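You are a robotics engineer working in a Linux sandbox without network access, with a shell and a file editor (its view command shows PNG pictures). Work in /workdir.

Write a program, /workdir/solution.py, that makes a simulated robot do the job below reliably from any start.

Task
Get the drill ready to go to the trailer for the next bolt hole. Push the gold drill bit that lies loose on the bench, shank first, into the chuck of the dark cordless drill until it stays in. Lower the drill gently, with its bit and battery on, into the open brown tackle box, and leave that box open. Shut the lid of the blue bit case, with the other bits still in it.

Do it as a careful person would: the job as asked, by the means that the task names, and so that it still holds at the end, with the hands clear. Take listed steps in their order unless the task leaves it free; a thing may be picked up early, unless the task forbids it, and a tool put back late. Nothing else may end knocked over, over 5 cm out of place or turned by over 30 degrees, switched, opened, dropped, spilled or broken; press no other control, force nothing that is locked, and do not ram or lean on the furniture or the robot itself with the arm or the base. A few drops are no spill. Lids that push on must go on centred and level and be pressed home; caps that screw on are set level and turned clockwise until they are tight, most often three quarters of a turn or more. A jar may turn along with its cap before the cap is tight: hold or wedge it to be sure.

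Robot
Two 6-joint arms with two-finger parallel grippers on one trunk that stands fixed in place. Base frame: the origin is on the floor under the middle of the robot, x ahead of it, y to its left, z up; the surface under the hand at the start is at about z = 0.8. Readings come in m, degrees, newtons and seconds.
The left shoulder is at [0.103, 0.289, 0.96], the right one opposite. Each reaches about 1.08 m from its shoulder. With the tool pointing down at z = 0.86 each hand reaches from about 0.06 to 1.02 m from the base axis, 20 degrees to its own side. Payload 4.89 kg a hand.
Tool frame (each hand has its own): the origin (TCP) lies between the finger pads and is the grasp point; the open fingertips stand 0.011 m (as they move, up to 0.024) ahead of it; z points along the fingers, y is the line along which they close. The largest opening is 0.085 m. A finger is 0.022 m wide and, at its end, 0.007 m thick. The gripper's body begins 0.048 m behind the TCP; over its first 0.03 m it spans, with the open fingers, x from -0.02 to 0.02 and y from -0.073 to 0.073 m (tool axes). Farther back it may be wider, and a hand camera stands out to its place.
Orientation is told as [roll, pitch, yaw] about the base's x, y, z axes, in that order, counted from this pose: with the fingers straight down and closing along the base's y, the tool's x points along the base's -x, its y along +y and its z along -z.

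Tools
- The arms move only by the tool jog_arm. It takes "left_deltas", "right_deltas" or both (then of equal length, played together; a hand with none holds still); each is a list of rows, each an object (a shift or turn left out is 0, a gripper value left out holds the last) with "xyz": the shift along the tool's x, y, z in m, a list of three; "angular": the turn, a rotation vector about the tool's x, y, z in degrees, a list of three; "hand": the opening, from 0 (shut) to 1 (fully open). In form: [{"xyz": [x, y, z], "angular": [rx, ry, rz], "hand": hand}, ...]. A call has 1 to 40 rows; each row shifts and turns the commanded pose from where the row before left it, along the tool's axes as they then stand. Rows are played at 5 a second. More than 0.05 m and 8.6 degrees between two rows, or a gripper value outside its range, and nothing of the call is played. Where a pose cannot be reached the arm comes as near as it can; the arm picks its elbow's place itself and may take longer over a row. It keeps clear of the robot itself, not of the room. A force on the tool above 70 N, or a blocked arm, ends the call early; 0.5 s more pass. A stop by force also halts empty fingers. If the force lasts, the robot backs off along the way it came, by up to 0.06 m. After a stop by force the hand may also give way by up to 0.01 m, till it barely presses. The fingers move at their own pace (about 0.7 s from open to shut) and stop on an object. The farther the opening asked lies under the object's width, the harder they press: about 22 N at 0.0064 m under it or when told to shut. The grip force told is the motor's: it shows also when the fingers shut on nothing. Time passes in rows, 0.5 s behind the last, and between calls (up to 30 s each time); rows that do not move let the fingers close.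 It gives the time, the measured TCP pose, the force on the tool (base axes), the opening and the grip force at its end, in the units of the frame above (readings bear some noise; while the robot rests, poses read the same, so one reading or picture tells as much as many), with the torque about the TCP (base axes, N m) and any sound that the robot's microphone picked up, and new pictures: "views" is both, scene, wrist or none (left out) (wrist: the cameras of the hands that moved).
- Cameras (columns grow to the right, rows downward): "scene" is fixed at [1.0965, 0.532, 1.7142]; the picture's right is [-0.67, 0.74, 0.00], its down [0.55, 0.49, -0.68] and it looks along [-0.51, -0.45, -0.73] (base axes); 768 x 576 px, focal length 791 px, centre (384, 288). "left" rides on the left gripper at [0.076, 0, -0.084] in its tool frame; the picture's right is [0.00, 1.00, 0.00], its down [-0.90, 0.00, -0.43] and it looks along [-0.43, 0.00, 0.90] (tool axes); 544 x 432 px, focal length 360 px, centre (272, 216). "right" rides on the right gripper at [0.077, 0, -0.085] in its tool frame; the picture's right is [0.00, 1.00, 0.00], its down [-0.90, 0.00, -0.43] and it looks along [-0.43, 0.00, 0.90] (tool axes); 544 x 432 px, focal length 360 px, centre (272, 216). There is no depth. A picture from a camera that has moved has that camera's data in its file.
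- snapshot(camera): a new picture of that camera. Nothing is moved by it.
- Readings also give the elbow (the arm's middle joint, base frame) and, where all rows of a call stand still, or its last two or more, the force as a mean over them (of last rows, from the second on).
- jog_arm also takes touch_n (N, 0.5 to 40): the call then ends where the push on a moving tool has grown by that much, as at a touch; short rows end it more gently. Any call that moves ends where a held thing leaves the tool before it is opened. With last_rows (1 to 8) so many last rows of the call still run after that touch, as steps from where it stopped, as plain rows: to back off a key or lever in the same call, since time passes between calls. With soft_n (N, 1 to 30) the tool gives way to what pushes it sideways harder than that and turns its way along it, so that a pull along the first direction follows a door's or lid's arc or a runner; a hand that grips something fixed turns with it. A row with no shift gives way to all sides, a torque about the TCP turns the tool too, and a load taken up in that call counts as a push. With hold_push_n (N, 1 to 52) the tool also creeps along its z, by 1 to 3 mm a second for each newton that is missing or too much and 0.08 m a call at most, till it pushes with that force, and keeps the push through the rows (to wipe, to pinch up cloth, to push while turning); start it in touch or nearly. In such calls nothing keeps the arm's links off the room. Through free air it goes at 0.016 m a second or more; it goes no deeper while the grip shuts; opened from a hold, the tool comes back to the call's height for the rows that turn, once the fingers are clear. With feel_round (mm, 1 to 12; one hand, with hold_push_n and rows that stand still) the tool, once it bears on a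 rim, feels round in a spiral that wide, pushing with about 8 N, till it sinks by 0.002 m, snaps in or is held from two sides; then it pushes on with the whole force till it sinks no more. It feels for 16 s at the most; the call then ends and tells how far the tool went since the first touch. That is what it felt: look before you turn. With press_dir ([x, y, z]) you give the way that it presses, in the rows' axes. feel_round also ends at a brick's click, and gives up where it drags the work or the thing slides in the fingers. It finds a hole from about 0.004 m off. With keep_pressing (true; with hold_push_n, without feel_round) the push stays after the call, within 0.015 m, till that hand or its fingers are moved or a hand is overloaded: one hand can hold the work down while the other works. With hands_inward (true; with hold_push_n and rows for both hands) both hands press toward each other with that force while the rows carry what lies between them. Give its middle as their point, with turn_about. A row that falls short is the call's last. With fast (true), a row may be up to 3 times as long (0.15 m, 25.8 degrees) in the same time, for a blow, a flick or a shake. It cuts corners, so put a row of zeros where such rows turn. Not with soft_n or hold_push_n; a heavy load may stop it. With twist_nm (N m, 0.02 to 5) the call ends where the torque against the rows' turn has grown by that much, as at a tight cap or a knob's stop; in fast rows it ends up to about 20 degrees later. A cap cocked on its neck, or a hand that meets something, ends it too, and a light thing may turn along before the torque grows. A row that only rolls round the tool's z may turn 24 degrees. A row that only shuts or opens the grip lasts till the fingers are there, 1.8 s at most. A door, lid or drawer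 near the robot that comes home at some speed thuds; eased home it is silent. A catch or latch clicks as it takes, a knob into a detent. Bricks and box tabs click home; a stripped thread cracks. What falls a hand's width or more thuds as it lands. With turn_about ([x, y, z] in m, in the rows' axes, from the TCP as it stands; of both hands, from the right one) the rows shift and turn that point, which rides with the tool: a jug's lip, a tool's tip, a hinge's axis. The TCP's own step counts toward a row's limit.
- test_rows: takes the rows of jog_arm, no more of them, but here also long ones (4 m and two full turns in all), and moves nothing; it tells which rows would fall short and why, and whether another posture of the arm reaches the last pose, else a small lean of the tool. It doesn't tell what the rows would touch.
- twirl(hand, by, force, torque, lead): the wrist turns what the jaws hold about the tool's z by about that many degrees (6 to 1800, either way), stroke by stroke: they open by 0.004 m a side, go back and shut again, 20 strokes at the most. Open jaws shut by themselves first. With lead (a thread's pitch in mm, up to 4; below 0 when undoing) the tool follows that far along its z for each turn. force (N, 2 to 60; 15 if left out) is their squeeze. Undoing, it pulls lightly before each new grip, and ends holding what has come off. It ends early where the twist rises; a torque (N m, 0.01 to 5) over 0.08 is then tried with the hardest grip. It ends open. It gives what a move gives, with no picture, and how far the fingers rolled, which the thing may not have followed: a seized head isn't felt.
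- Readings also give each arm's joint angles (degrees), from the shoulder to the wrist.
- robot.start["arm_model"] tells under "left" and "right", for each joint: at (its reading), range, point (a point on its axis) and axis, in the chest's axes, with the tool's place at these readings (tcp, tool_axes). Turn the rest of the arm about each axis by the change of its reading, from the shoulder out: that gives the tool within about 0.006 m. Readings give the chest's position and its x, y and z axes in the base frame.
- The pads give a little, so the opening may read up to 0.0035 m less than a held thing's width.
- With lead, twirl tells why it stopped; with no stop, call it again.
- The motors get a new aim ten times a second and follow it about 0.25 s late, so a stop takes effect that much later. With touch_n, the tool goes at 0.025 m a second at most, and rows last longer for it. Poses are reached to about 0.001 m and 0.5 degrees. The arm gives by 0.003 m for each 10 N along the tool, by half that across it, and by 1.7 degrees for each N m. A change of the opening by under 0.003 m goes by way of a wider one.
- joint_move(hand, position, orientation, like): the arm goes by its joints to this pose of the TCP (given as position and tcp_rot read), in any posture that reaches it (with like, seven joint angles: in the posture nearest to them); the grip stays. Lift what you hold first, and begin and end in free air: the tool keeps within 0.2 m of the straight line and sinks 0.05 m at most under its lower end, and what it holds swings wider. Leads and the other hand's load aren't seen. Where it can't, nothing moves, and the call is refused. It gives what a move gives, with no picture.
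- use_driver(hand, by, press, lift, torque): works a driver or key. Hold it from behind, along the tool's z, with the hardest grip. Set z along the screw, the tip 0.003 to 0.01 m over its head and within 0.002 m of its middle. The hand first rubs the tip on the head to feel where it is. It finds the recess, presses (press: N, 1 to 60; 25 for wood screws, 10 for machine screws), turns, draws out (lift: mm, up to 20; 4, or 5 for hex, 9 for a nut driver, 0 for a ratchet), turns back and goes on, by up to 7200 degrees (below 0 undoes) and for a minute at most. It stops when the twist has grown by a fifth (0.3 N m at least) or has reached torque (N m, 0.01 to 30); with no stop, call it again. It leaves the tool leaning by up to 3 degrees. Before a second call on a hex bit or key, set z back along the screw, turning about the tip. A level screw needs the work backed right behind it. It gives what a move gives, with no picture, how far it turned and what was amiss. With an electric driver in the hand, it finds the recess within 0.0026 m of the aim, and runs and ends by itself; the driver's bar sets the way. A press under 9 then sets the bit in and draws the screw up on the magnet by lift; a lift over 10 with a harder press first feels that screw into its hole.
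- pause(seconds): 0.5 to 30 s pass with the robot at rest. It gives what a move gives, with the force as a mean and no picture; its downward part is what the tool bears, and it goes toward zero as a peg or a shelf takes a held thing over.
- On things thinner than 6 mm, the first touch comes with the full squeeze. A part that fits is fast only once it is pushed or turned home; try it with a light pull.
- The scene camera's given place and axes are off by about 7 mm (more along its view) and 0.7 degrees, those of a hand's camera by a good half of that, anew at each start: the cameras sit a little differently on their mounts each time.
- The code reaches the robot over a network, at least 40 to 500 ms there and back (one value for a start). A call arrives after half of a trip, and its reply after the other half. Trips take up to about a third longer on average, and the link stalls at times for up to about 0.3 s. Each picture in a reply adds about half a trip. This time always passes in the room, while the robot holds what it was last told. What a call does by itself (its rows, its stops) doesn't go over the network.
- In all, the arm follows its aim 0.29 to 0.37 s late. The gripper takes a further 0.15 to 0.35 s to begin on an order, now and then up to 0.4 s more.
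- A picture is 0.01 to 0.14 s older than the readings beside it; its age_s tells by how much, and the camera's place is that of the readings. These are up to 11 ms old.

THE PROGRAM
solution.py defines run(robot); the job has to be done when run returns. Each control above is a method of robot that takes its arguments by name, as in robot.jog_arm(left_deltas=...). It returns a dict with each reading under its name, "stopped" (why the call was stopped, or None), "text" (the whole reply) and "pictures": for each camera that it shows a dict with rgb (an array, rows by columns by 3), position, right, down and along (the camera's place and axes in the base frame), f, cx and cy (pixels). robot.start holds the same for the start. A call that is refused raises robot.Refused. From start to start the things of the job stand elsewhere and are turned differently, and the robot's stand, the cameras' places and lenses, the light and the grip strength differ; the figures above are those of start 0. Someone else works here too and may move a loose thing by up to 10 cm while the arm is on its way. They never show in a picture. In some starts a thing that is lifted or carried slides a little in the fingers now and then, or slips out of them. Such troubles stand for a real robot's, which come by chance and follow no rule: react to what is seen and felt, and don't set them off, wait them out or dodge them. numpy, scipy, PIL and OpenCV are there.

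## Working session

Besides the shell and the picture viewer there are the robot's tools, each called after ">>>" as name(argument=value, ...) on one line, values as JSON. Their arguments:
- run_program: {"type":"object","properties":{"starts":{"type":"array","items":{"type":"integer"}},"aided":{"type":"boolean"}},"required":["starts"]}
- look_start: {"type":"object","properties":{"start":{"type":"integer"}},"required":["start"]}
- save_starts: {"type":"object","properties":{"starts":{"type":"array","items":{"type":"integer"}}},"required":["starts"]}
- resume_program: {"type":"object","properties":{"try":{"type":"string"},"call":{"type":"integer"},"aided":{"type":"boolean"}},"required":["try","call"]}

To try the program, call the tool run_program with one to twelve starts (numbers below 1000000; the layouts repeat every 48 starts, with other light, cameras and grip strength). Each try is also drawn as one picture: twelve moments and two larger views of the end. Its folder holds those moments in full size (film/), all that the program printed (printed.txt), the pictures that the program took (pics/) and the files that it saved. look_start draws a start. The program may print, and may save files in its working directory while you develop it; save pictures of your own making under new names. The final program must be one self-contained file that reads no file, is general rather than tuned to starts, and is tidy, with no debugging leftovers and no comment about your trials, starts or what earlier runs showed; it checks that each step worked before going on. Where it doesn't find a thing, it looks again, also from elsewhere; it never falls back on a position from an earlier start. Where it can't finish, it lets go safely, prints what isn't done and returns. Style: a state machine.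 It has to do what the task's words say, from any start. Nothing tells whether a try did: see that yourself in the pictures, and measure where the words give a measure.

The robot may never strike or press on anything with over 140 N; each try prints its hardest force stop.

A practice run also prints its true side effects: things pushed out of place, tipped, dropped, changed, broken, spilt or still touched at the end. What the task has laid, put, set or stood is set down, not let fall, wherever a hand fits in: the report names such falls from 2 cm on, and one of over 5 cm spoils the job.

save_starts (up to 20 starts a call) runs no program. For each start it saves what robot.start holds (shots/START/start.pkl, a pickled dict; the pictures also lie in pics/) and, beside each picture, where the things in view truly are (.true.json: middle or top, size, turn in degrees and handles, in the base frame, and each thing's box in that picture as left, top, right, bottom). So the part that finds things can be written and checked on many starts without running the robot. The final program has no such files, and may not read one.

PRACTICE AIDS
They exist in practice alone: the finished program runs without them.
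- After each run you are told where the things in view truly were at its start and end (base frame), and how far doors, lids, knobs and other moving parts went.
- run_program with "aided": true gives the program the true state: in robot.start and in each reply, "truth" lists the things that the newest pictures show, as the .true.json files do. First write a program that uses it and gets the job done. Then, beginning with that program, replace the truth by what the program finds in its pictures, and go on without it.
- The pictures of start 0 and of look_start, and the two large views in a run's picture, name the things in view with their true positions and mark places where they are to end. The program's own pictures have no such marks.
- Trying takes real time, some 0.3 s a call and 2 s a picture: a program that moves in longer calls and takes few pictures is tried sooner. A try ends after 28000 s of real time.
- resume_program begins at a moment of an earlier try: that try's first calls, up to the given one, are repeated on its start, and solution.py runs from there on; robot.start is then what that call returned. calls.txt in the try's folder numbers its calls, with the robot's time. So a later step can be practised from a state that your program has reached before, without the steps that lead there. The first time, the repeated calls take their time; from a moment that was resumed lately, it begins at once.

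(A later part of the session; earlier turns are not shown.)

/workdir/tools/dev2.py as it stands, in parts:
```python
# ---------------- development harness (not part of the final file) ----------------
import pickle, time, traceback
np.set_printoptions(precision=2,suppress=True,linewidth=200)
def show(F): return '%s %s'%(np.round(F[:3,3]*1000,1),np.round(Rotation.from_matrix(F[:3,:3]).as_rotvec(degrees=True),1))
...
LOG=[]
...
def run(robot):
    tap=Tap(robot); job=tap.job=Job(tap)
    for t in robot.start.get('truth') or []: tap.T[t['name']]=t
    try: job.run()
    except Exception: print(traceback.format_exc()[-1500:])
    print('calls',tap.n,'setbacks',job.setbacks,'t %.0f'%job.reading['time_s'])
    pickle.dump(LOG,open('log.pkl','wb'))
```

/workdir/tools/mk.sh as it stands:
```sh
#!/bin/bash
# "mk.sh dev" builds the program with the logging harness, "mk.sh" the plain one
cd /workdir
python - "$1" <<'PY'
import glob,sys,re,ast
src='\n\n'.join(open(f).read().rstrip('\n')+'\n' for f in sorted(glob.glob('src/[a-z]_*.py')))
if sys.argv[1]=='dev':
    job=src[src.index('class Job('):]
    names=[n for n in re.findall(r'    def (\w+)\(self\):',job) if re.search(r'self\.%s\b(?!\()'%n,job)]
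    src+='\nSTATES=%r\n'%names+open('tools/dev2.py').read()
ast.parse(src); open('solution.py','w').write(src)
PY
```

View /workdir/runs/018_start2/film.png

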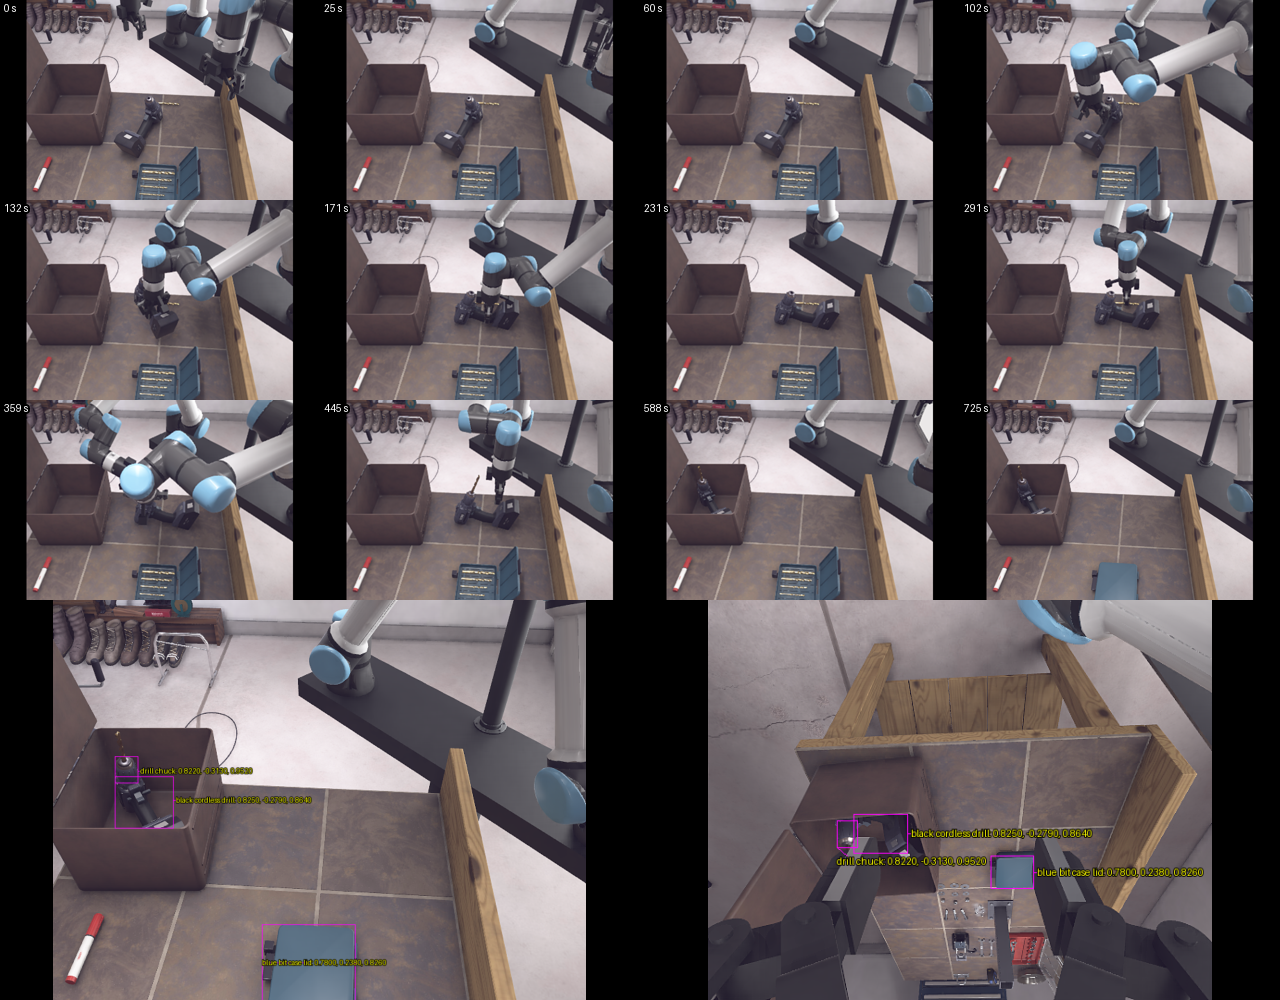

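```bash
cd /workdir; python - <<'EOF'
s=open('tools/dev2.py').read()
s=s.replace("import pickle, time, traceback\n","""import pickle, time, traceback, builtins
_TEXT=[]
def print(*a,**k): _TEXT.append(' '.join(str(x) for x in a))
""")
s=s.replace("""    pickle.dump(LOG,open('log.pkl','wb'))""","""    pickle.dump(LOG,open('log.pkl','wb')); open('log.txt','w').write('\\n'.join(_TEXT)+'\\n')
    builtins.print(' / '.join(l.strip()[:90] for l in _TEXT if l.startswith(('Setback','The job','Not done','calls','Traceback')))[-450:])""")
open('tools/dev2.py','w').write(s)
EOF
tools/mk.sh dev
```

```text
(no output)
```

>>> run_program(starts=[0,1,3,4,5,6,25,28], aided=true)

```text
start 0: the program ran to its end; ended at 744 s after 409 calls; force stops 0; side effects: none; picture: runs/019_start0/film.png
truly, at the start (base frame, m): drill chuck middle [0.479, 0.128, 0.948], turned to -0.0 degrees (shut 0.0, open 360.0); black cordless drill middle [0.455, 0.104, 0.86], turned -45.0 degrees; blue bit case lid middle [0.702, 0.316, 0.888], turned to 112.0 degrees (shut 0.0, open 112.0); drill clutch ring middle [0.488, 0.137, 0.913], turned to 0.0 degrees (shut 0.0, open 120.0); drill trigger middle [0.455, 0.105, 0.886], slid to -0.0 (shut 0.0, open 0.008); drill battery middle [0.365, 0.015, 0.864], turned -45.0 degrees; drill direction switch middle [0.476, 0.118, 0.873], slid to 0.005 (shut -0.005, open 0.005); large drill bit middle [0.47, -0.045, 0.805], turned -135.0 degrees; drill speed switch middle [0.52, 0.168, 0.891], slid to 0.0 (shut 0.0, open 0.01); blue bit case middle [0.776, 0.243, 0.811], turned -135.0 degrees; thick drill bit middle [0.759, 0.219, 0.808], turned -135.0 degrees; thickest drill bit middle [0.736, 0.203, 0.809], turned -135.0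 degrees; medium drill bit middle [0.785, 0.233, 0.807], turned -135.0 degrees; thin drill bit middle [0.807, 0.251, 0.806], turned -135.0 degrees; thinnest drill bit middle [0.83, 0.267, 0.806], turned -135.0 degrees
truly, at the end (base frame, m): drill chuck middle [0.48, 0.127, 0.948], turned to -0.6 degrees (shut 0.0, open 360.0); black cordless drill middle [0.455, 0.103, 0.86], turned -46.0 degrees; blue bit case lid middle [0.702, 0.316, 0.888], turned to 112.0 degrees (shut 0.0, open 112.0)
truly, parts that move: drill chuck turns from 0 (shut) to 360 (open) degrees: -0 at the start, -0.7 to -0 on the way, -0.6 at the end; blue bit case lid turns from 0 (shut) to 112 (open) degrees: 112 at the start, 112 to 112 on the way, 112 at the end; drill clutch ring turns from 0 (shut) to 120 (open) degrees: 0 at the start, 0 to 0 on the way, 0 at the end; drill trigger slides from 0 (shut) to 8 (open) mm: -0 at the start, -0 to -0 on the way, -0 at the end; drill direction switch slides from -5 (shut) to 5 (open) mm: 5 at the start, 5 to 5 on the way, 5 at the end; drill speed switch slides from 0 (shut) to 10 (open) mm: 0 at the start, 0 to 0 on the way, 0 at the end; tackle box lid turns from 0 (shut) to 98 (open) degrees: 98 at the start, 98 to 98 on the way, 98 at the end; blue bit case latch slides from 0 (shut) to 22 (open) mm: 0 at the start, 0 to 0 on the way, 0 at the end
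ck's mouth / Setback: row 2 steps farther than a row can; nothing moved / Setback: no way for the left hand / Setback: no way for the left hand / Setback: no way for the left hand / Setback: no way for the left hand / Setback: no way for the left hand / Setback: no way for the left hand / Setback: no way for the left hand / Setback: no way for the left hand / Not done: lower the drill into the box; shut the bit case. / calls 408 setbacks 14 t 744

start 1: the program ran to its end; ended at 532 s after 376 calls; force stops 0; side effects: drill floor bit is still touched; picture: runs/019_start1/film.png
truly, at the start (base frame, m): drill chuck middle [0.533, 0.186, 0.948], turned to -0.0 degrees (shut 0.0, open 360.0); black cordless drill middle [0.519, 0.154, 0.86], turned -23.0 degrees; tackle box top [0.747, -0.103, 0.804], turned -43.0 degrees; blue bit case lid middle [0.702, 0.316, 0.888], turned to 112.0 degrees (shut 0.0, open 112.0); drill battery middle [0.469, 0.038, 0.864], turned -23.0 degrees; drill speed switch middle [0.555, 0.238, 0.891], slid to 0.0 (shut 0.0, open 0.01); drill clutch ring middle [0.537, 0.197, 0.913], turned to 0.0 degrees (shut 0.0, open 120.0); drill trigger middle [0.519, 0.155, 0.886], slid to -0.0 (shut 0.0, open 0.008); large drill bit middle [0.47, -0.045, 0.805], turned -135.0 degrees; drill direction switch middle [0.533, 0.175, 0.873], slid to 0.005 (shut -0.005, open 0.005); brown tackle box middle [0.75, -0.106, 0.895], turned -43.0 degrees; tackle box lid middle [0.85, -0.201, 1.136], turned to 98.0 degrees (shut 0.0, open 98.0); blue bit case middle [0.776, 0.243, 0.811], turned -135.0 degrees; thick drill bit middle [0.759, 0.219, 0.808], turned -135.0 degrees; thickest drill bit middle [0.736, 0.203, 0.809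], turned -135.0 degrees; medium drill bit middle [0.785, 0.233, 0.807], turned -135.0 degrees
truly, at the end (base frame, m): drill chuck middle [0.533, 0.186, 0.948], turned to -0.0 degrees (shut 0.0, open 360.0); black cordless drill middle [0.519, 0.154, 0.86], turned -23.0 degrees; blue bit case lid middle [0.702, 0.316, 0.888], turned to 112.0 degrees (shut 0.0, open 112.0); large drill bit middle [0.519, 0.143, 1.074], turned -58.0 degrees; drill clutch ring middle [0.537, 0.197, 0.913], turned to 0.0 degrees (shut 0.0, open 120.0); drill trigger middle [0.52, 0.155, 0.886], slid to -0.0 (shut 0.0, open 0.008); drill direction switch middle [0.533, 0.175, 0.873], slid to 0.005 (shut -0.005, open 0.005); drill battery middle [0.469, 0.038, 0.864], turned -23.0 degrees; brown tackle box middle [0.75, -0.106, 0.895], turned -43.0 degrees; tackle box lid middle [0.85, -0.201, 1.136], turned to 98.0 degrees (shut 0.0, open 98.0); thickest drill bit middle [0.736, 0.203, 0.809], turned -135.0 degrees; thick drill bit middle [0.759, 0.219, 0.808], turned -135.0 degrees; blue bit case middle [0.776, 0.243, 0.811], turned -135.0 degrees; medium drill bit middle [0.785, 0.233, 0.807], turned -135.0 degrees; blue bit case latch middle [0.809, 0.155, 0.818], slid to 0.0 (shut 0.0, open 0.022); thin drill bit middle [0.807, 0.251, 0.806], turned -135.0 degrees
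truly, parts that move: drill chuck turns from 0 (shut) to 360 (open) degrees: -0 at the start, -0 to -0 on the way, -0 at the end; blue bit case lid turns from 0 (shut) to 112 (open) degrees: 112 at the start, 112 to 112 on the way, 112 at the end; drill speed switch slides from 0 (shut) to 10 (open) mm: 0 at the start, 0 to 0 on the way, 0 at the end; drill clutch ring turns from 0 (shut) to 120 (open) degrees: 0 at the start, 0 to 0 on the way, 0 at the end; drill trigger slides from 0 (shut) to 8 (open) mm: -0 at the start, -0 to -0 on the way, -0 at the end; drill direction switch slides from -5 (shut) to 5 (open) mm: 5 at the start, 5 to 5 on the way, 5 at the end; tackle box lid turns from 0 (shut) to 98 (open) degrees: 98 at the start, 98 to 98 on the way, 98 at the end; blue bit case latch slides from 0 (shut) to 22 (open) mm: 0 at the start, 0 to 0 on the way, 0 at the end
 Setback: no way for the right hand / Setback: no way for the right hand / Setback: no way for the right hand / Setback: no way for the right hand / Setback: no way for the right hand / Setback: no way for the right hand / Setback: no way for the right hand / Setback: no way for the right hand / Setback: no way for the right hand / Not done: put the bit into the chuck; lower the drill into the box; shut the bit case. / calls 376 setbacks 14 t 532

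start 3: the program ran to its end; ended at 983 s after 510 calls; force stops 6, the hardest at 98 N; side effects: drill floor is still touched; drill floor battery is still touched; drill floor bit is still touched; picture: runs/019_start3/film.png
truly, at the start (base frame, m): drill chuck middle [0.929, 0.13, 0.948], turned to -0.0 degrees (shut 0.0, open 360.0); black cordless drill middle [0.914, 0.099, 0.86], turned -26.0 degrees; tackle box top [0.723, -0.173, 0.804], turned 137.0 degrees; blue bit case lid middle [0.702, 0.387, 0.888], turned to 112.0 degrees (shut 0.0, open 112.0); tackle box lid middle [0.62, -0.076, 1.136], turned to 97.9 degrees (shut 0.0, open 98.0); brown tackle box middle [0.72, -0.171, 0.895], turned 137.0 degrees; thickest drill bit middle [0.736, 0.274, 0.809], turned -135.0 degrees; thick drill bit middle [0.759, 0.29, 0.808], turned -135.0 degrees; blue bit case middle [0.776, 0.313, 0.811], turned -135.0 degrees; medium drill bit middle [0.785, 0.304, 0.807], turned -135.0 degrees; thin drill bit middle [0.807, 0.321, 0.806], turned -135.0 degrees; thinnest drill bit middle [0.83, 0.338, 0.806], turned -135.0 degrees; blue bit case latch middle [0.809, 0.226, 0.818], slid to 0.0 (shut 0.0, open 0.022)
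truly, at the end (base frame, m): black cordless drill middle [0.656, -0.069, 1.316], turned -12.0 degrees; blue bit case lid middle [0.702, 0.387, 0.888], turned to 112.0 degrees (shut 0.0, open 112.0); drill battery middle [0.633, -0.193, 1.31], turned -12.0 degrees; tackle box lid middle [0.647, -0.056, 1.136], turned to 90.6 degrees (shut 0.0, open 98.0); brown tackle box middle [0.724, -0.15, 0.895], turned 130.0 degrees
truly, parts that move: drill chuck turns from 0 (shut) to 360 (open) degrees: -0 at the start, -15.8 to 0.4 on the way, -15.7 at the end; blue bit case lid turns from 0 (shut) to 112 (open) degrees: 112 at the start, 112 to 112 on the way, 112 at the end; tackle box lid turns from 0 (shut) to 98 (open) degrees: 97.9 at the start, 87.9 to 98 on the way, 90.6 at the end; blue bit case latch slides from 0 (shut) to 22 (open) mm: 0 at the start, 0 to 0 on the way, 0 at the end; drill clutch ring turns from 0 (shut) to 120 (open) degrees: 0 at the start, 0 to 0 on the way, 0 at the end; drill speed switch slides from 0 (shut) to 10 (open) mm: 0 at the start, 0 to 0 on the way, 0 at the end; drill trigger slides from 0 (shut) to 8 (open) mm: -0 at the start, -0 to -0 on the way, -0 at the end; drill direction switch slides from -5 (shut) to 5 (open) mm: 5 at the start, 5 to 5 on the way, 5 at the end
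d): the force on the tool passed its limit at 83 N (th / Setback: row 5 steps farther than a row can; nothing moved / Setback: row 4 steps farther than a row can; nothing moved / Setback: row 4 steps farther than a row can; nothing moved / Setback: row 4 steps farther than a row can; nothing moved / Setback: row 4 steps farther than a row can; nothing moved / Not done: lower the drill into the box; shut the bit case. / calls 505 setbacks 14 t 981

start 4: the program ran to its end; ended at 1166 s after 563 calls; force stops 0; side effects: none; picture: runs/019_start4/film.png
truly, at the start (base frame, m): drill chuck middle [0.628, 0.216, 0.948], turned to -0.0 degrees (shut 0.0, open 360.0); black cordless drill middle [0.647, 0.188, 0.86], turned 35.0 degrees; tackle box top [0.909, -0.095, 0.804], turned -123.0 degrees; blue bit case lid middle [0.773, 0.316, 0.888], turned to 112.0 degrees (shut 0.0, open 112.0); drill clutch ring middle [0.621, 0.226, 0.913], turned to 0.0 degrees (shut 0.0, open 120.0); drill speed switch middle [0.595, 0.263, 0.891], slid to 0.0 (shut 0.0, open 0.01); large drill bit middle [0.54, -0.045, 0.805], turned -135.0 degrees; tackle box lid middle [0.831, -0.215, 1.136], turned to 98.0 degrees (shut 0.0, open 98.0); drill trigger middle [0.647, 0.188, 0.886], slid to -0.0 (shut 0.0, open 0.008); drill direction switch middle [0.637, 0.211, 0.873], slid to 0.005 (shut -0.005, open 0.005); drill battery middle [0.719, 0.083, 0.864], turned 35.0 degrees
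truly, at the end (base frame, m): drill chuck middle [0.934, -0.164, 0.952], turned to -0.0 degrees (shut 0.0, open 360.0); black cordless drill middle [0.924, -0.131, 0.864], turned -164.0 degrees; tackle box top [0.909, -0.095, 0.804], turned -123.0 degrees; blue bit case lid middle [0.851, 0.238, 0.826], turned to -0.0 degrees (shut 0.0, open 112.0)
truly, parts that move: drill chuck turns from 0 (shut) to 360 (open) degrees: -0 at the start, -0.5 to -0 on the way, -0 at the end; blue bit case lid turns from 0 (shut) to 112 (open) degrees: 112 at the start, -0 to 112 on the way, -0 at the end; drill clutch ring turns from 0 (shut) to 120 (open) degrees: 0 at the start, 0 to 0 on the way, 0 at the end; drill speed switch slides from 0 (shut) to 10 (open) mm: 0 at the start, 0 to 0 on the way, 0 at the end; tackle box lid turns from 0 (shut) to 98 (open) degrees: 98 at the start, 98 to 98 on the way, 98 at the end; drill trigger slides from 0 (shut) to 8 (open) mm: -0 at the start, -0 to -0 on the way, -0 at the end; drill direction switch slides from -5 (shut) to 5 (open) mm: 5 at the start, 5 to 5 on the way, 5 at the end; blue bit case latch slides from 0 (shut) to 22 (open) mm: 0 at the start, 0 to 0 on the way, 0 at the end
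Setback: nothing took the drill's weight / Setback: the case's lid is not shut / Setback: the case is no longer where it was / Setback: the case's lid is not shut / The job is done. / calls 563 setbacks 4 t 1166

start 5: the program ran to its end; ended at 1273 s after 631 calls; force stops 0; side effects: none; picture: runs/019_start5/film.png
truly, at the start (base frame, m): drill chuck middle [0.541, 0.116, 0.948], turned to -0.0 degrees (shut 0.0, open 360.0); black cordless drill middle [0.522, 0.088, 0.86], turned -33.0 degrees; tackle box top [0.763, -0.241, 0.804], turned 161.0 degrees; blue bit case lid middle [0.702, 0.316, 0.888], turned to 112.0 degrees (shut 0.0, open 112.0); tackle box lid middle [0.629, -0.195, 1.136], turned to 98.0 degrees (shut 0.0, open 98.0); drill battery middle [0.453, -0.018, 0.864], turned -33.0 degrees; drill trigger middle [0.523, 0.089, 0.886], slid to -0.0 (shut 0.0, open 0.008); drill speed switch middle [0.573, 0.164, 0.891], slid to 0.0 (shut 0.0, open 0.01); drill clutch ring middle [0.548, 0.127, 0.913], turned to 0.0 degrees (shut 0.0, open 120.0); large drill bit middle [0.447, -0.068, 0.805], turned -134.0 degrees; drill direction switch middle [0.54, 0.106, 0.873], slid to 0.005 (shut -0.005, open 0.005); brown tackle box middle [0.759, -0.24, 0.895], turned 161.0 degrees; thickest drill bit middle [0.736, 0.203, 0.809], turned -135.0 degrees; thick drill bit middle [0.759, 0.219, 0.808], turned -135.0 degrees; blue bit case middle [0.776, 0.243, 0.811], turned -135.0 degrees; medium drill bit middle [0.785, 0.233, 0.807], turned -135.0 degrees
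truly, at the end (base frame, m): drill chuck middle [0.792, -0.188, 0.952], turned to -0.1 degrees (shut 0.0, open 360.0); black cordless drill middle [0.793, -0.222, 0.864], turned 1.0 degrees; blue bit case lid middle [0.78, 0.238, 0.826], turned to -0.0 degrees (shut 0.0, open 112.0)
truly, parts that move: drill chuck turns from 0 (shut) to 360 (open) degrees: -0 at the start, -0.1 to 0.1 on the way, -0.1 at the end; blue bit case lid turns from 0 (shut) to 112 (open) degrees: 112 at the start, -0 to 112 on the way, -0 at the end; tackle box lid turns from 0 (shut) to 98 (open) degrees: 98 at the start, 98 to 98 on the way, 98 at the end; drill trigger slides from 0 (shut) to 8 (open) mm: -0 at the start, -0 to -0 on the way, -0 at the end; drill speed switch slides from 0 (shut) to 10 (open) mm: 0 at the start, 0 to 0 on the way, 0 at the end; drill clutch ring turns from 0 (shut) to 120 (open) degrees: 0 at the start, 0 to 0 on the way, 0 at the end; drill direction switch slides from -5 (shut) to 5 (open) mm: 5 at the start, 5 to 5 on the way, 5 at the end; blue bit case latch slides from 0 (shut) to 22 (open) mm: 0 at the start, 0 to 0 on the way, 0 at the end
row can; nothing moved / Setback: row 4 steps farther than a row can; nothing moved / Setback: row 4 steps farther than a row can; nothing moved / Setback: row 4 steps farther than a row can; nothing moved / Setback: row 4 steps farther than a row can; nothing moved / Setback: row 4 steps farther than a row can; nothing moved / Setback: row 4 steps farther than a row can; nothing moved / Not done: shut the bit case. / calls 623 setbacks 14 t 1271

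start 6: the program ran to its end; ended at 1138 s after 569 calls; force stops 0; side effects: drill floor bit is still touched; picture: runs/019_start6/film.png
truly, at the start (base frame, m): drill chuck middle [0.435, 0.074, 0.948], turned to -0.0 degrees (shut 0.0, open 360.0); black cordless drill middle [0.462, 0.052, 0.86], turned 50.0 degrees; blue bit case lid middle [0.702, 0.316, 0.888], turned to 112.0 degrees (shut 0.0, open 112.0); tackle box lid middle [0.631, -0.093, 1.136], turned to 98.0 degrees (shut 0.0, open 98.0); drill clutch ring middle [0.426, 0.082, 0.913], turned to 0.0 degrees (shut 0.0, open 120.0); drill speed switch middle [0.391, 0.11, 0.891], slid to 0.0 (shut 0.0, open 0.01); drill trigger middle [0.461, 0.053, 0.886], slid to -0.0 (shut 0.0, open 0.008); drill direction switch middle [0.446, 0.072, 0.873], slid to 0.005 (shut -0.005, open 0.005); thickest drill bit middle [0.736, 0.203, 0.809], turned -135.0 degrees; drill battery middle [0.559, -0.029, 0.864], turned 50.0 degrees; thick drill bit middle [0.759, 0.219, 0.808], turned -135.0 degrees; blue bit case middle [0.776, 0.243, 0.811], turned -135.0 degrees; medium drill bit middle [0.785, 0.233, 0.807], turned -135.0 degrees; large drill bit middle [0.47, -0.045, 0.805], turned -135.0 degrees; thin drill bit middle [0.807, 0.251, 0.806], turned -135.0 degrees; blue bit case latch middle [0.809, 0.155, 0.818], slid to 0.0 (shut 0.0, open 0.022)
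truly, at the end (base frame, m): drill chuck middle [0.524, 0.226, 0.948], turned to 0.0 degrees (shut 0.0, open 360.0); black cordless drill middle [0.504, 0.198, 0.86], turned -36.0 degrees; tackle box top [0.717, -0.206, 0.804], turned 127.0 degrees; blue bit case lid middle [0.702, 0.316, 0.888], turned to 112.0 degrees (shut 0.0, open 112.0); large drill bit middle [0.498, 0.191, 1.075], turned -39.0 degrees; drill clutch ring middle [0.531, 0.235, 0.913], turned to 0.0 degrees (shut 0.0, open 120.0); drill trigger middle [0.505, 0.198, 0.886], slid to -0.0 (shut 0.0, open 0.008); drill speed switch middle [0.558, 0.272, 0.891], slid to 0.0 (shut 0.0, open 0.01); drill direction switch middle [0.523, 0.215, 0.873], slid to 0.005 (shut -0.005, open 0.005); drill battery middle [0.431, 0.095, 0.864], turned -36.0 degrees; tackle box lid middle [0.631, -0.093, 1.136], turned to 98.0 degrees (shut 0.0, open 98.0); thickest drill bit middle [0.736, 0.203, 0.809], turned -135.0 degrees; thick drill bit middle [0.759, 0.219, 0.808], turned -135.0 degrees; blue bit case middle [0.776, 0.243, 0.811], turned -135.0 degrees; medium drill bit middle [0.785, 0.233, 0.807], turned -135.0 degrees; blue bit case latch middle [0.809, 0.155, 0.818], slid to 0.0 (shut 0.0, open 0.022)
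truly, parts that move: drill chuck turns from 0 (shut) to 360 (open) degrees: -0 at the start, -0 to -0 on the way, 0 at the end; blue bit case lid turns from 0 (shut) to 112 (open) degrees: 112 at the start, 112 to 112 on the way, 112 at the end; tackle box lid turns from 0 (shut) to 98 (open) degrees: 98 at the start, 98 to 98 on the way, 98 at the end; drill clutch ring turns from 0 (shut) to 120 (open) degrees: 0 at the start, 0 to 0 on the way, 0 at the end; drill speed switch slides from 0 (shut) to 10 (open) mm: 0 at the start, 0 to 0 on the way, 0 at the end; drill trigger slides from 0 (shut) to 8 (open) mm: -0 at the start, -0 to -0 on the way, -0 at the end; drill direction switch slides from -5 (shut) to 5 (open) mm: 5 at the start, 5 to 5 on the way, 5 at the end; blue bit case latch slides from 0 (shut) to 22 (open) mm: 0 at the start, 0 to 0 on the way, 0 at the end
Setback: the bit does not stay in the chuck / Setback: the bit does not stay in the chuck / Setback: the bit does not stay in the chuck / Setback: the bit does not stay in the chuck / Setback: the bit and the chuck are not plainly seen / calls 569 setbacks 5 t 1137

start 25: the program ran to its end; ended at 739 s after 362 calls; force stops 0; side effects: none; picture: runs/019_start25/film.png
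truly, at the start (base frame, m): drill chuck middle [0.704, -0.072, 0.828], turned to -6.3 degrees (shut 0.0, open 360.0); black cordless drill middle [0.704, 0.023, 0.832], turned -140.0 degrees; tackle box top [0.832, -0.237, 0.804], turned -89.0 degrees; blue bit case lid middle [0.702, 0.317, 0.888], turned to 111.9 degrees (shut 0.0, open 112.0); drill speed switch middle [0.63, -0.039, 0.826], slid to 0.0 (shut 0.0, open 0.01); tackle box lid middle [0.833, -0.379, 1.136], turned to 98.0 degrees (shut 0.0, open 98.0); large drill bit middle [0.47, -0.045, 0.805], turned -135.0 degrees; drill clutch ring middle [0.68, -0.043, 0.828], turned to 0.0 degrees (shut 0.0, open 120.0); thickest drill bit middle [0.736, 0.203, 0.809], turned -135.0 degrees; drill direction switch middle [0.686, 0.002, 0.835], slid to 0.005 (shut -0.005, open 0.005); thick drill bit middle [0.76, 0.22, 0.808], turned -135.0 degrees; blue bit case middle [0.776, 0.243, 0.811], turned -135.0 degrees; medium drill bit middle [0.785, 0.234, 0.807], turned -135.0 degrees; drill trigger middle [0.713, -0.002, 0.831], slid to -0.0 (shut 0.0, open 0.008); brown tackle box middle [0.832, -0.241, 0.895], turned -89.0 degrees; thin drill bit middle [0.807, 0.251, 0.806], turned -135.0 degrees
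truly, at the end (base frame, m): drill chuck middle [0.704, -0.072, 0.828], turned to -6.3 degrees (shut 0.0, open 360.0); black cordless drill middle [0.704, 0.023, 0.832], turned -140.0 degrees; tackle box top [0.832, -0.237, 0.804], turned -89.0 degrees; blue bit case lid middle [0.702, 0.317, 0.888], turned to 111.9 degrees (shut 0.0, open 112.0)
truly, parts that move: drill chuck turns from 0 (shut) to 360 (open) degrees: -6.3 at the start, -6.3 to -6.3 on the way, -6.3 at the end; blue bit case lid turns from 0 (shut) to 112 (open) degrees: 111.9 at the start, 111.9 to 111.9 on the way, 111.9 at the end; drill speed switch slides from 0 (shut) to 10 (open) mm: 0 at the start, 0 to 0 on the way, 0 at the end; tackle box lid turns from 0 (shut) to 98 (open) degrees: 98 at the start, 98 to 98 on the way, 98 at the end; drill clutch ring turns from 0 (shut) to 120 (open) degrees: 0 at the start, 0 to 0 on the way, 0 at the end; drill direction switch slides from -5 (shut) to 5 (open) mm: 5 at the start, 5 to 5 on the way, 5 at the end; drill trigger slides from 0 (shut) to 8 (open) mm: -0 at the start, -0 to -0 on the way, -0 at the end
 Setback: no way to go on was found / Setback: no way to go on was found / Setback: no way to go on was found / Setback: no way to go on was found / Setback: no way to go on was found / Setback: no way to go on was found / Setback: no way to go on was found / Setback: no way to go on was found / Setback: no way to go on was found / Not done: put the bit into the chuck; lower the drill into the box; shut the bit case. / calls 362 setbacks 14 t 739

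start 28: the program ran to its end; ended at 843 s after 372 calls; force stops 0; side effects: none; picture: runs/019_start28/film.png
truly, at the start (base frame, m): drill chuck middle [0.558, 0.042, 0.828], turned to 1.4 degrees (shut 0.0, open 360.0); black cordless drill middle [0.613, 0.12, 0.832], turned -175.0 degrees; tackle box top [0.78, -0.165, 0.804], turned 120.0 degrees; blue bit case lid middle [0.703, 0.387, 0.888], turned to 111.9 degrees (shut 0.0, open 112.0); tackle box lid middle [0.709, -0.042, 1.136], turned to 98.0 degrees (shut 0.0, open 98.0); brown tackle box middle [0.778, -0.161, 0.895], turned 120.0 degrees
truly, at the end (base frame, m): drill chuck middle [0.558, 0.042, 0.828], turned to 1.4 degrees (shut 0.0, open 360.0); black cordless drill middle [0.613, 0.12, 0.832], turned -175.0 degrees; tackle box top [0.78, -0.165, 0.804], turned 120.0 degrees; blue bit case lid middle [0.703, 0.387, 0.888], turned to 111.9 degrees (shut 0.0, open 112.0)
truly, parts that move: drill chuck turns from 0 (shut) to 360 (open) degrees: 1.4 at the start, 1.4 to 1.4 on the way, 1.4 at the end; blue bit case lid turns from 0 (shut) to 112 (open) degrees: 111.9 at the start, 111.9 to 111.9 on the way, 111.9 at the end; tackle box lid turns from 0 (shut) to 98 (open) degrees: 98 at the start, 98 to 98 on the way, 98 at the end; blue bit case latch slides from 0 (shut) to 22 (open) mm: 0 at the start, 0 to 0 on the way, 0 at the end; drill direction switch slides from -5 (shut) to 5 (open) mm: 5 at the start, 5 to 5 on the way, 5 at the end; drill trigger slides from 0 (shut) to 8 (open) mm: -0 at the start, -0 to -0 on the way, -0 at the end; drill clutch ring turns from 0 (shut) to 120 (open) degrees: 0 at the start, 0 to 0 on the way, 0 at the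 end
 Setback: no way to go on was found / Setback: no way to go on was found / Setback: no way to go on was found / Setback: no way to go on was found / Setback: no way to go on was found / Setback: no way to go on was found / Setback: no way to go on was found / Setback: no way to go on was found / Setback: no way to go on was found / Not done: put the bit into the chuck; lower the drill into the box; shut the bit case. / calls 372 setbacks 14 t 843
```

```bash
cd /workdir; cat > tools/brief.py <<'EOF'
import sys,re
# condensed log: states on one line, details only round trouble
def brief(d,limit=70):
    L=open(d+'/log.txt').read().split('\n'); out=[]; line=''
    for i,l in enumerate(L):
        m=re.match(r'\[(\d+)\] t=\d+ (\w+)',l)
        if m: line+=' %s@%s'%(m[2],m[1]); continue
        if 'stop:' in l and 'changed by as much' in l: line+='!'; continue
        if 'heard' in l: line+='<%s>'%l.split('heard: ')[1]; continue
        if l.startswith('      box') or l.startswith('      case') or l.startswith('       cpu') or l.startswith('      drill') or l.startswith('      sup') or l.startswith('      air') or l.startswith('      #') or not l.strip(): continue
        out+=[line,'   '+l.strip()[:170]]; line=''
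    out=[o for o in out+[line] if o]
    print('==',d); print('\n'.join(out[:limit]))
for d in sys.argv[2:]: brief(d,int(sys.argv[1]))
EOF
python tools/brief.py 22 runs/019_start{0,1,3,4,5,6}; head -8 runs/019_start25/log.txt;  head -8 runs/019_start28/log.txt
```

```text
== runs/019_start0
 get_ready@0 survey@4 decide@32 pick_bit@32
   [53] stop: stopped in row 14 (right hand): the held thing left the tool; the commanded pose is now the measured one
   Setback: stopped in row 14 (right hand): the held thing left the tool; the commanded pose is now the measured one
 recover@53 survey@53 decide@82 pick_bit@84 present_bit@102 insert_bit@113!
   Setback: the bit missed the chuck's mouth
 recover@154 survey@155 decide@169 present_bit@169 insert_bit@176!
   Setback: the bit missed the chuck's mouth
 recover@210 survey@211 decide@225 present_bit@225 insert_bit@232!
   Setback: the bit missed the chuck's mouth
 recover@259 survey@260 decide@275 present_bit@275 insert_bit@282!
   Setback: the bit missed the chuck's mouth
 recover@316 survey@317 decide@331 present_bit@331 insert_bit@337! press_bit@385<snap> survey@397
   Setback: row 2 steps farther than a row can; nothing moved
 recover@408 survey@408
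   Setback: no way for the left hand
 recover@408 survey@408
   Setback: no way for the left hand
 recover@408 survey@408
   Setback: no way for the left hand
 recover@408 survey@408
   Setback: no way for the left hand
 recover@408 survey@408
== runs/019_start1
 get_ready@0 survey@4 decide@32 pick_bit@33 present_bit@52 insert_bit@60!
   Setback: the bit missed the chuck's mouth
 recover@109 survey@110 decide@126 present_bit@126 insert_bit@133!
   Setback: the bit missed the chuck's mouth
 recover@179 survey@180 decide@195 present_bit@195 insert_bit@202!
   Setback: the bit missed the chuck's mouth
 recover@248 survey@249 decide@264 present_bit@264 insert_bit@270!
   Setback: the bit missed the chuck's mouth
 recover@318 survey@319 decide@334 present_bit@334 insert_bit@341!
   Setback: the bit missed the chuck's mouth
 recover@375 survey@376
   Setback: no way for the right hand
 recover@376 survey@376
   Setback: no way for the right hand
 recover@376 survey@376
   Setback: no way for the right hand
 recover@376 survey@376
   Setback: no way for the right hand
 recover@376 survey@376
   Setback: no way for the right hand
 recover@376 survey@376
   Setback: no way for the right hand
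== runs/019_start3
 get_ready@0 survey@4 decide@32 take_drill@32 carry_drill@50 set_drill_down@69! survey@79 decide@106 pick_bit@106 present_bit@123 insert_bit@134
   Setback: the bit missed the chuck's mouth
 recover@183 survey@184 decide@199 present_bit@199 insert_bit@205!
   Setback: the bit missed the chuck's mouth
 recover@247 survey@248 decide@263 present_bit@263 insert_bit@269!
   Setback: the bit missed the chuck's mouth
 recover@290 survey@291 decide@306 present_bit@306 insert_bit@312! press_bit@361<snap> survey@375 decide@405 take_drill@406 carry_drill@426
   [431] stop: stopped in row 3 (right hand): the force on the tool passed its limit at 98 N (the readings are from after the
   Setback: stopped in row 3 (right hand): the force on the tool passed its limit at 98 N (the readings are from after the stop); the commanded pose is now the measured one
 recover@431 survey@431 decide@443 carry_drill@443
   [444] stop: stopped in row 7 (right hand): the force on the tool passed its limit at 76 N (the readings are from after the
   [444] TRUE MOVE brown tackle box [ 7. 15.  0.] 137.0 133.0
   Setback: stopped in row 7 (right hand): the force on the tool passed its limit at 76 N (the readings are from after the stop); the commanded pose is now the measured one
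 recover@444 survey@444 decide@456 carry_drill@456
   [457] stop: stopped in row 7 (right hand): the force on the tool passed its limit at 79 N (the readings are from after the
   [457] TRUE MOVE brown tackle box [-2.  4.  0.] 133.0 131.0
   Setback: stopped in row 7 (right hand): the force on the tool passed its limit at 79 N (the readings are from after the stop); the commanded pose is now the measured one
 recover@457 survey@457 decide@470 carry_drill@470
   [471] stop: stopped in row 7 (right hand): the force on the tool passed its limit at 81 N (the readings are from after the
   Setback: stopped in row 7 (right hand): the force on the tool passed its limit at 81 N (the readings are from after the stop); the commanded pose is now the measured one
 recover@471 survey@471 decide@483 carry_drill@483
   [484] stop: stopped in row 6 (right hand): the force on the tool passed its limit at 94 N (the readings are from after the
== runs/019_start4
 get_ready@0 survey@4 decide@32 take_drill@33 carry_drill@49 set_drill_down@67! survey@77 decide@105 pick_bit@106 present_bit@123 insert_bit@131! press_bit@151<snap> survey@164 decide@195 take_drill@195 carry_drill@212 set_drill_down@228!
   Setback: nothing took the drill's weight
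 recover@248 survey@252 decide@265 carry_drill@265 set_drill_down@277! survey@295 decide@325 shut_case@325<thud>!
   Setback: the case's lid is not shut
 recover@370 survey@370 decide@395 shut_case@397
   Setback: the case is no longer where it was
 recover@418 survey@418 decide@447 shut_case@447!
   Setback: the case's lid is not shut
 recover@490 survey@490 decide@516 shut_case@517! decide@562
   The job is done.
   calls 563 setbacks 4 t 1166
== runs/019_start5
 get_ready@0 survey@4 decide@32 take_drill@32 carry_drill@50 set_drill_down@66! survey@76 decide@103 pick_bit@104 present_bit@120 insert_bit@127! press_bit@147<snap> survey@161 decide@191 take_drill@191 carry_drill@207 set_drill_down@225! survey@242 decide@269 shut_case@271!
   Setback: stopped in row 17 (left hand): the force on the tool changed by as much as was asked; the commanded pose now lies on the row's line, as far along as the tool got
 recover@282 survey@282 decide@310 shut_case@310<thud>!
   Setback: the case's lid is not shut
 recover@355 survey@355 decide@380 shut_case@380
   Setback: the case is no longer where it was
 recover@400 survey@400 decide@427 shut_case@427!
   Setback: the case's lid is not shut
 recover@470 survey@470 decide@495 shut_case@496!
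   Setback: stopped in row 15 (left hand): the force on the tool changed by as much as was asked; the commanded pose now lies on the row's line, as far along as the tool got
 recover@507 survey@507 decide@537 shut_case@539!
   Setback: stopped in row 15 (left hand): the force on the tool changed by as much as was asked; the commanded pose now lies on the row's line, as far along as the tool got
 recover@550 survey@550 decide@583 shut_case@587
   Setback: row 6 steps farther than a row can; nothing moved
 recover@607 survey@607
   Setback: row 10 steps farther than a row can; nothing moved
 recover@611 survey@611
   Setback: row 4 steps farther than a row can; nothing moved
 recover@613 survey@613
   Setback: row 4 steps farther than a row can; nothing moved
 recover@623 survey@623
   Setback: row 4 steps farther than a row can; nothing moved
== runs/019_start6
 get_ready@0 survey@4 decide@32 take_drill@34 carry_drill@53 set_drill_down@69! survey@79 decide@107 pick_bit@108 present_bit@131 insert_bit@139 press_bit@187
   Setback: the bit does not stay in the chuck
 recover@218 survey@220 decide@236 present_bit@236 insert_bit@243 press_bit@285
   Setback: the bit does not stay in the chuck
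 recover@316 survey@318 decide@334 present_bit@334 insert_bit@340 press_bit@389
   Setback: the bit does not stay in the chuck
 recover@421 survey@423 decide@439 present_bit@439 insert_bit@446 press_bit@486
   Setback: the bit does not stay in the chuck
 recover@518 survey@520 decide@539 present_bit@539 insert_bit@548
   Setback: the bit and the chuck are not plainly seen
 recover@558 survey@559
   6, in survey
   missing = self.locate_all(self.free_hands(), self.explore() if self.scene is None else ())
   File "solution.py", line 1508, in locate_all
   views += self.look_round(hands, places)
   ~~~~~~~~~~~~~~~^^^^^^^^^^^^^^^
   File "solution.py", line 1430, in look_round
   if self.travel(hand, hand_over(hand, *place)):
   ~~~~~~~~~~~^^^^^^^^^^^^^^^^^^^^^^^^^^^^^^^
   File "solution.py", line 1403, in travel
   self.lead(hand, path, step=0.04 * pace, angle=7.5 * pace)
   ~~~~~~~~~^^^^^^^^^^^^^^^^^^^^^^^^^^^^^^^^^^^^^^^^^^^^^^^^
[0] t=0 get_ready
       cpu 0
[4] t=7 survey
      box [ 0.84 -1.76] 0.1 | case [-1.5  -0.52] lid 112.9/111.9 | bit [ 0.32 -1.51 -0.5 ] | sup 0.61 0.76 0.96 0.84 1.00 cpu 31
[32] t=56 decide
Setback: no way to go on was found
[32] t=56 recover
      box [ 0.84 -1.76] 0.1 | case [-1.5  -0.52] lid 112.9/111.9 | bit [ 0.32 -1.51 -0.5 ] | sup 0.61 0.76 0.96 0.84 1.00 cpu 0
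[0] t=0 get_ready
       cpu 0
[4] t=8 survey
      box [1.46 3.32] 0.7 | case [-0.56  1.34] lid 112.4/111.9 | sup 0.58 0.82 0.96 0.85 1.00 cpu 31
[32] t=62 decide
Setback: no way to go on was found
[32] t=62 recover
      box [1.46 3.32] 0.7 | case [-0.56  1.34] lid 112.4/111.9 | sup 0.58 0.82 0.96 0.85 1.00 cpu 0
```

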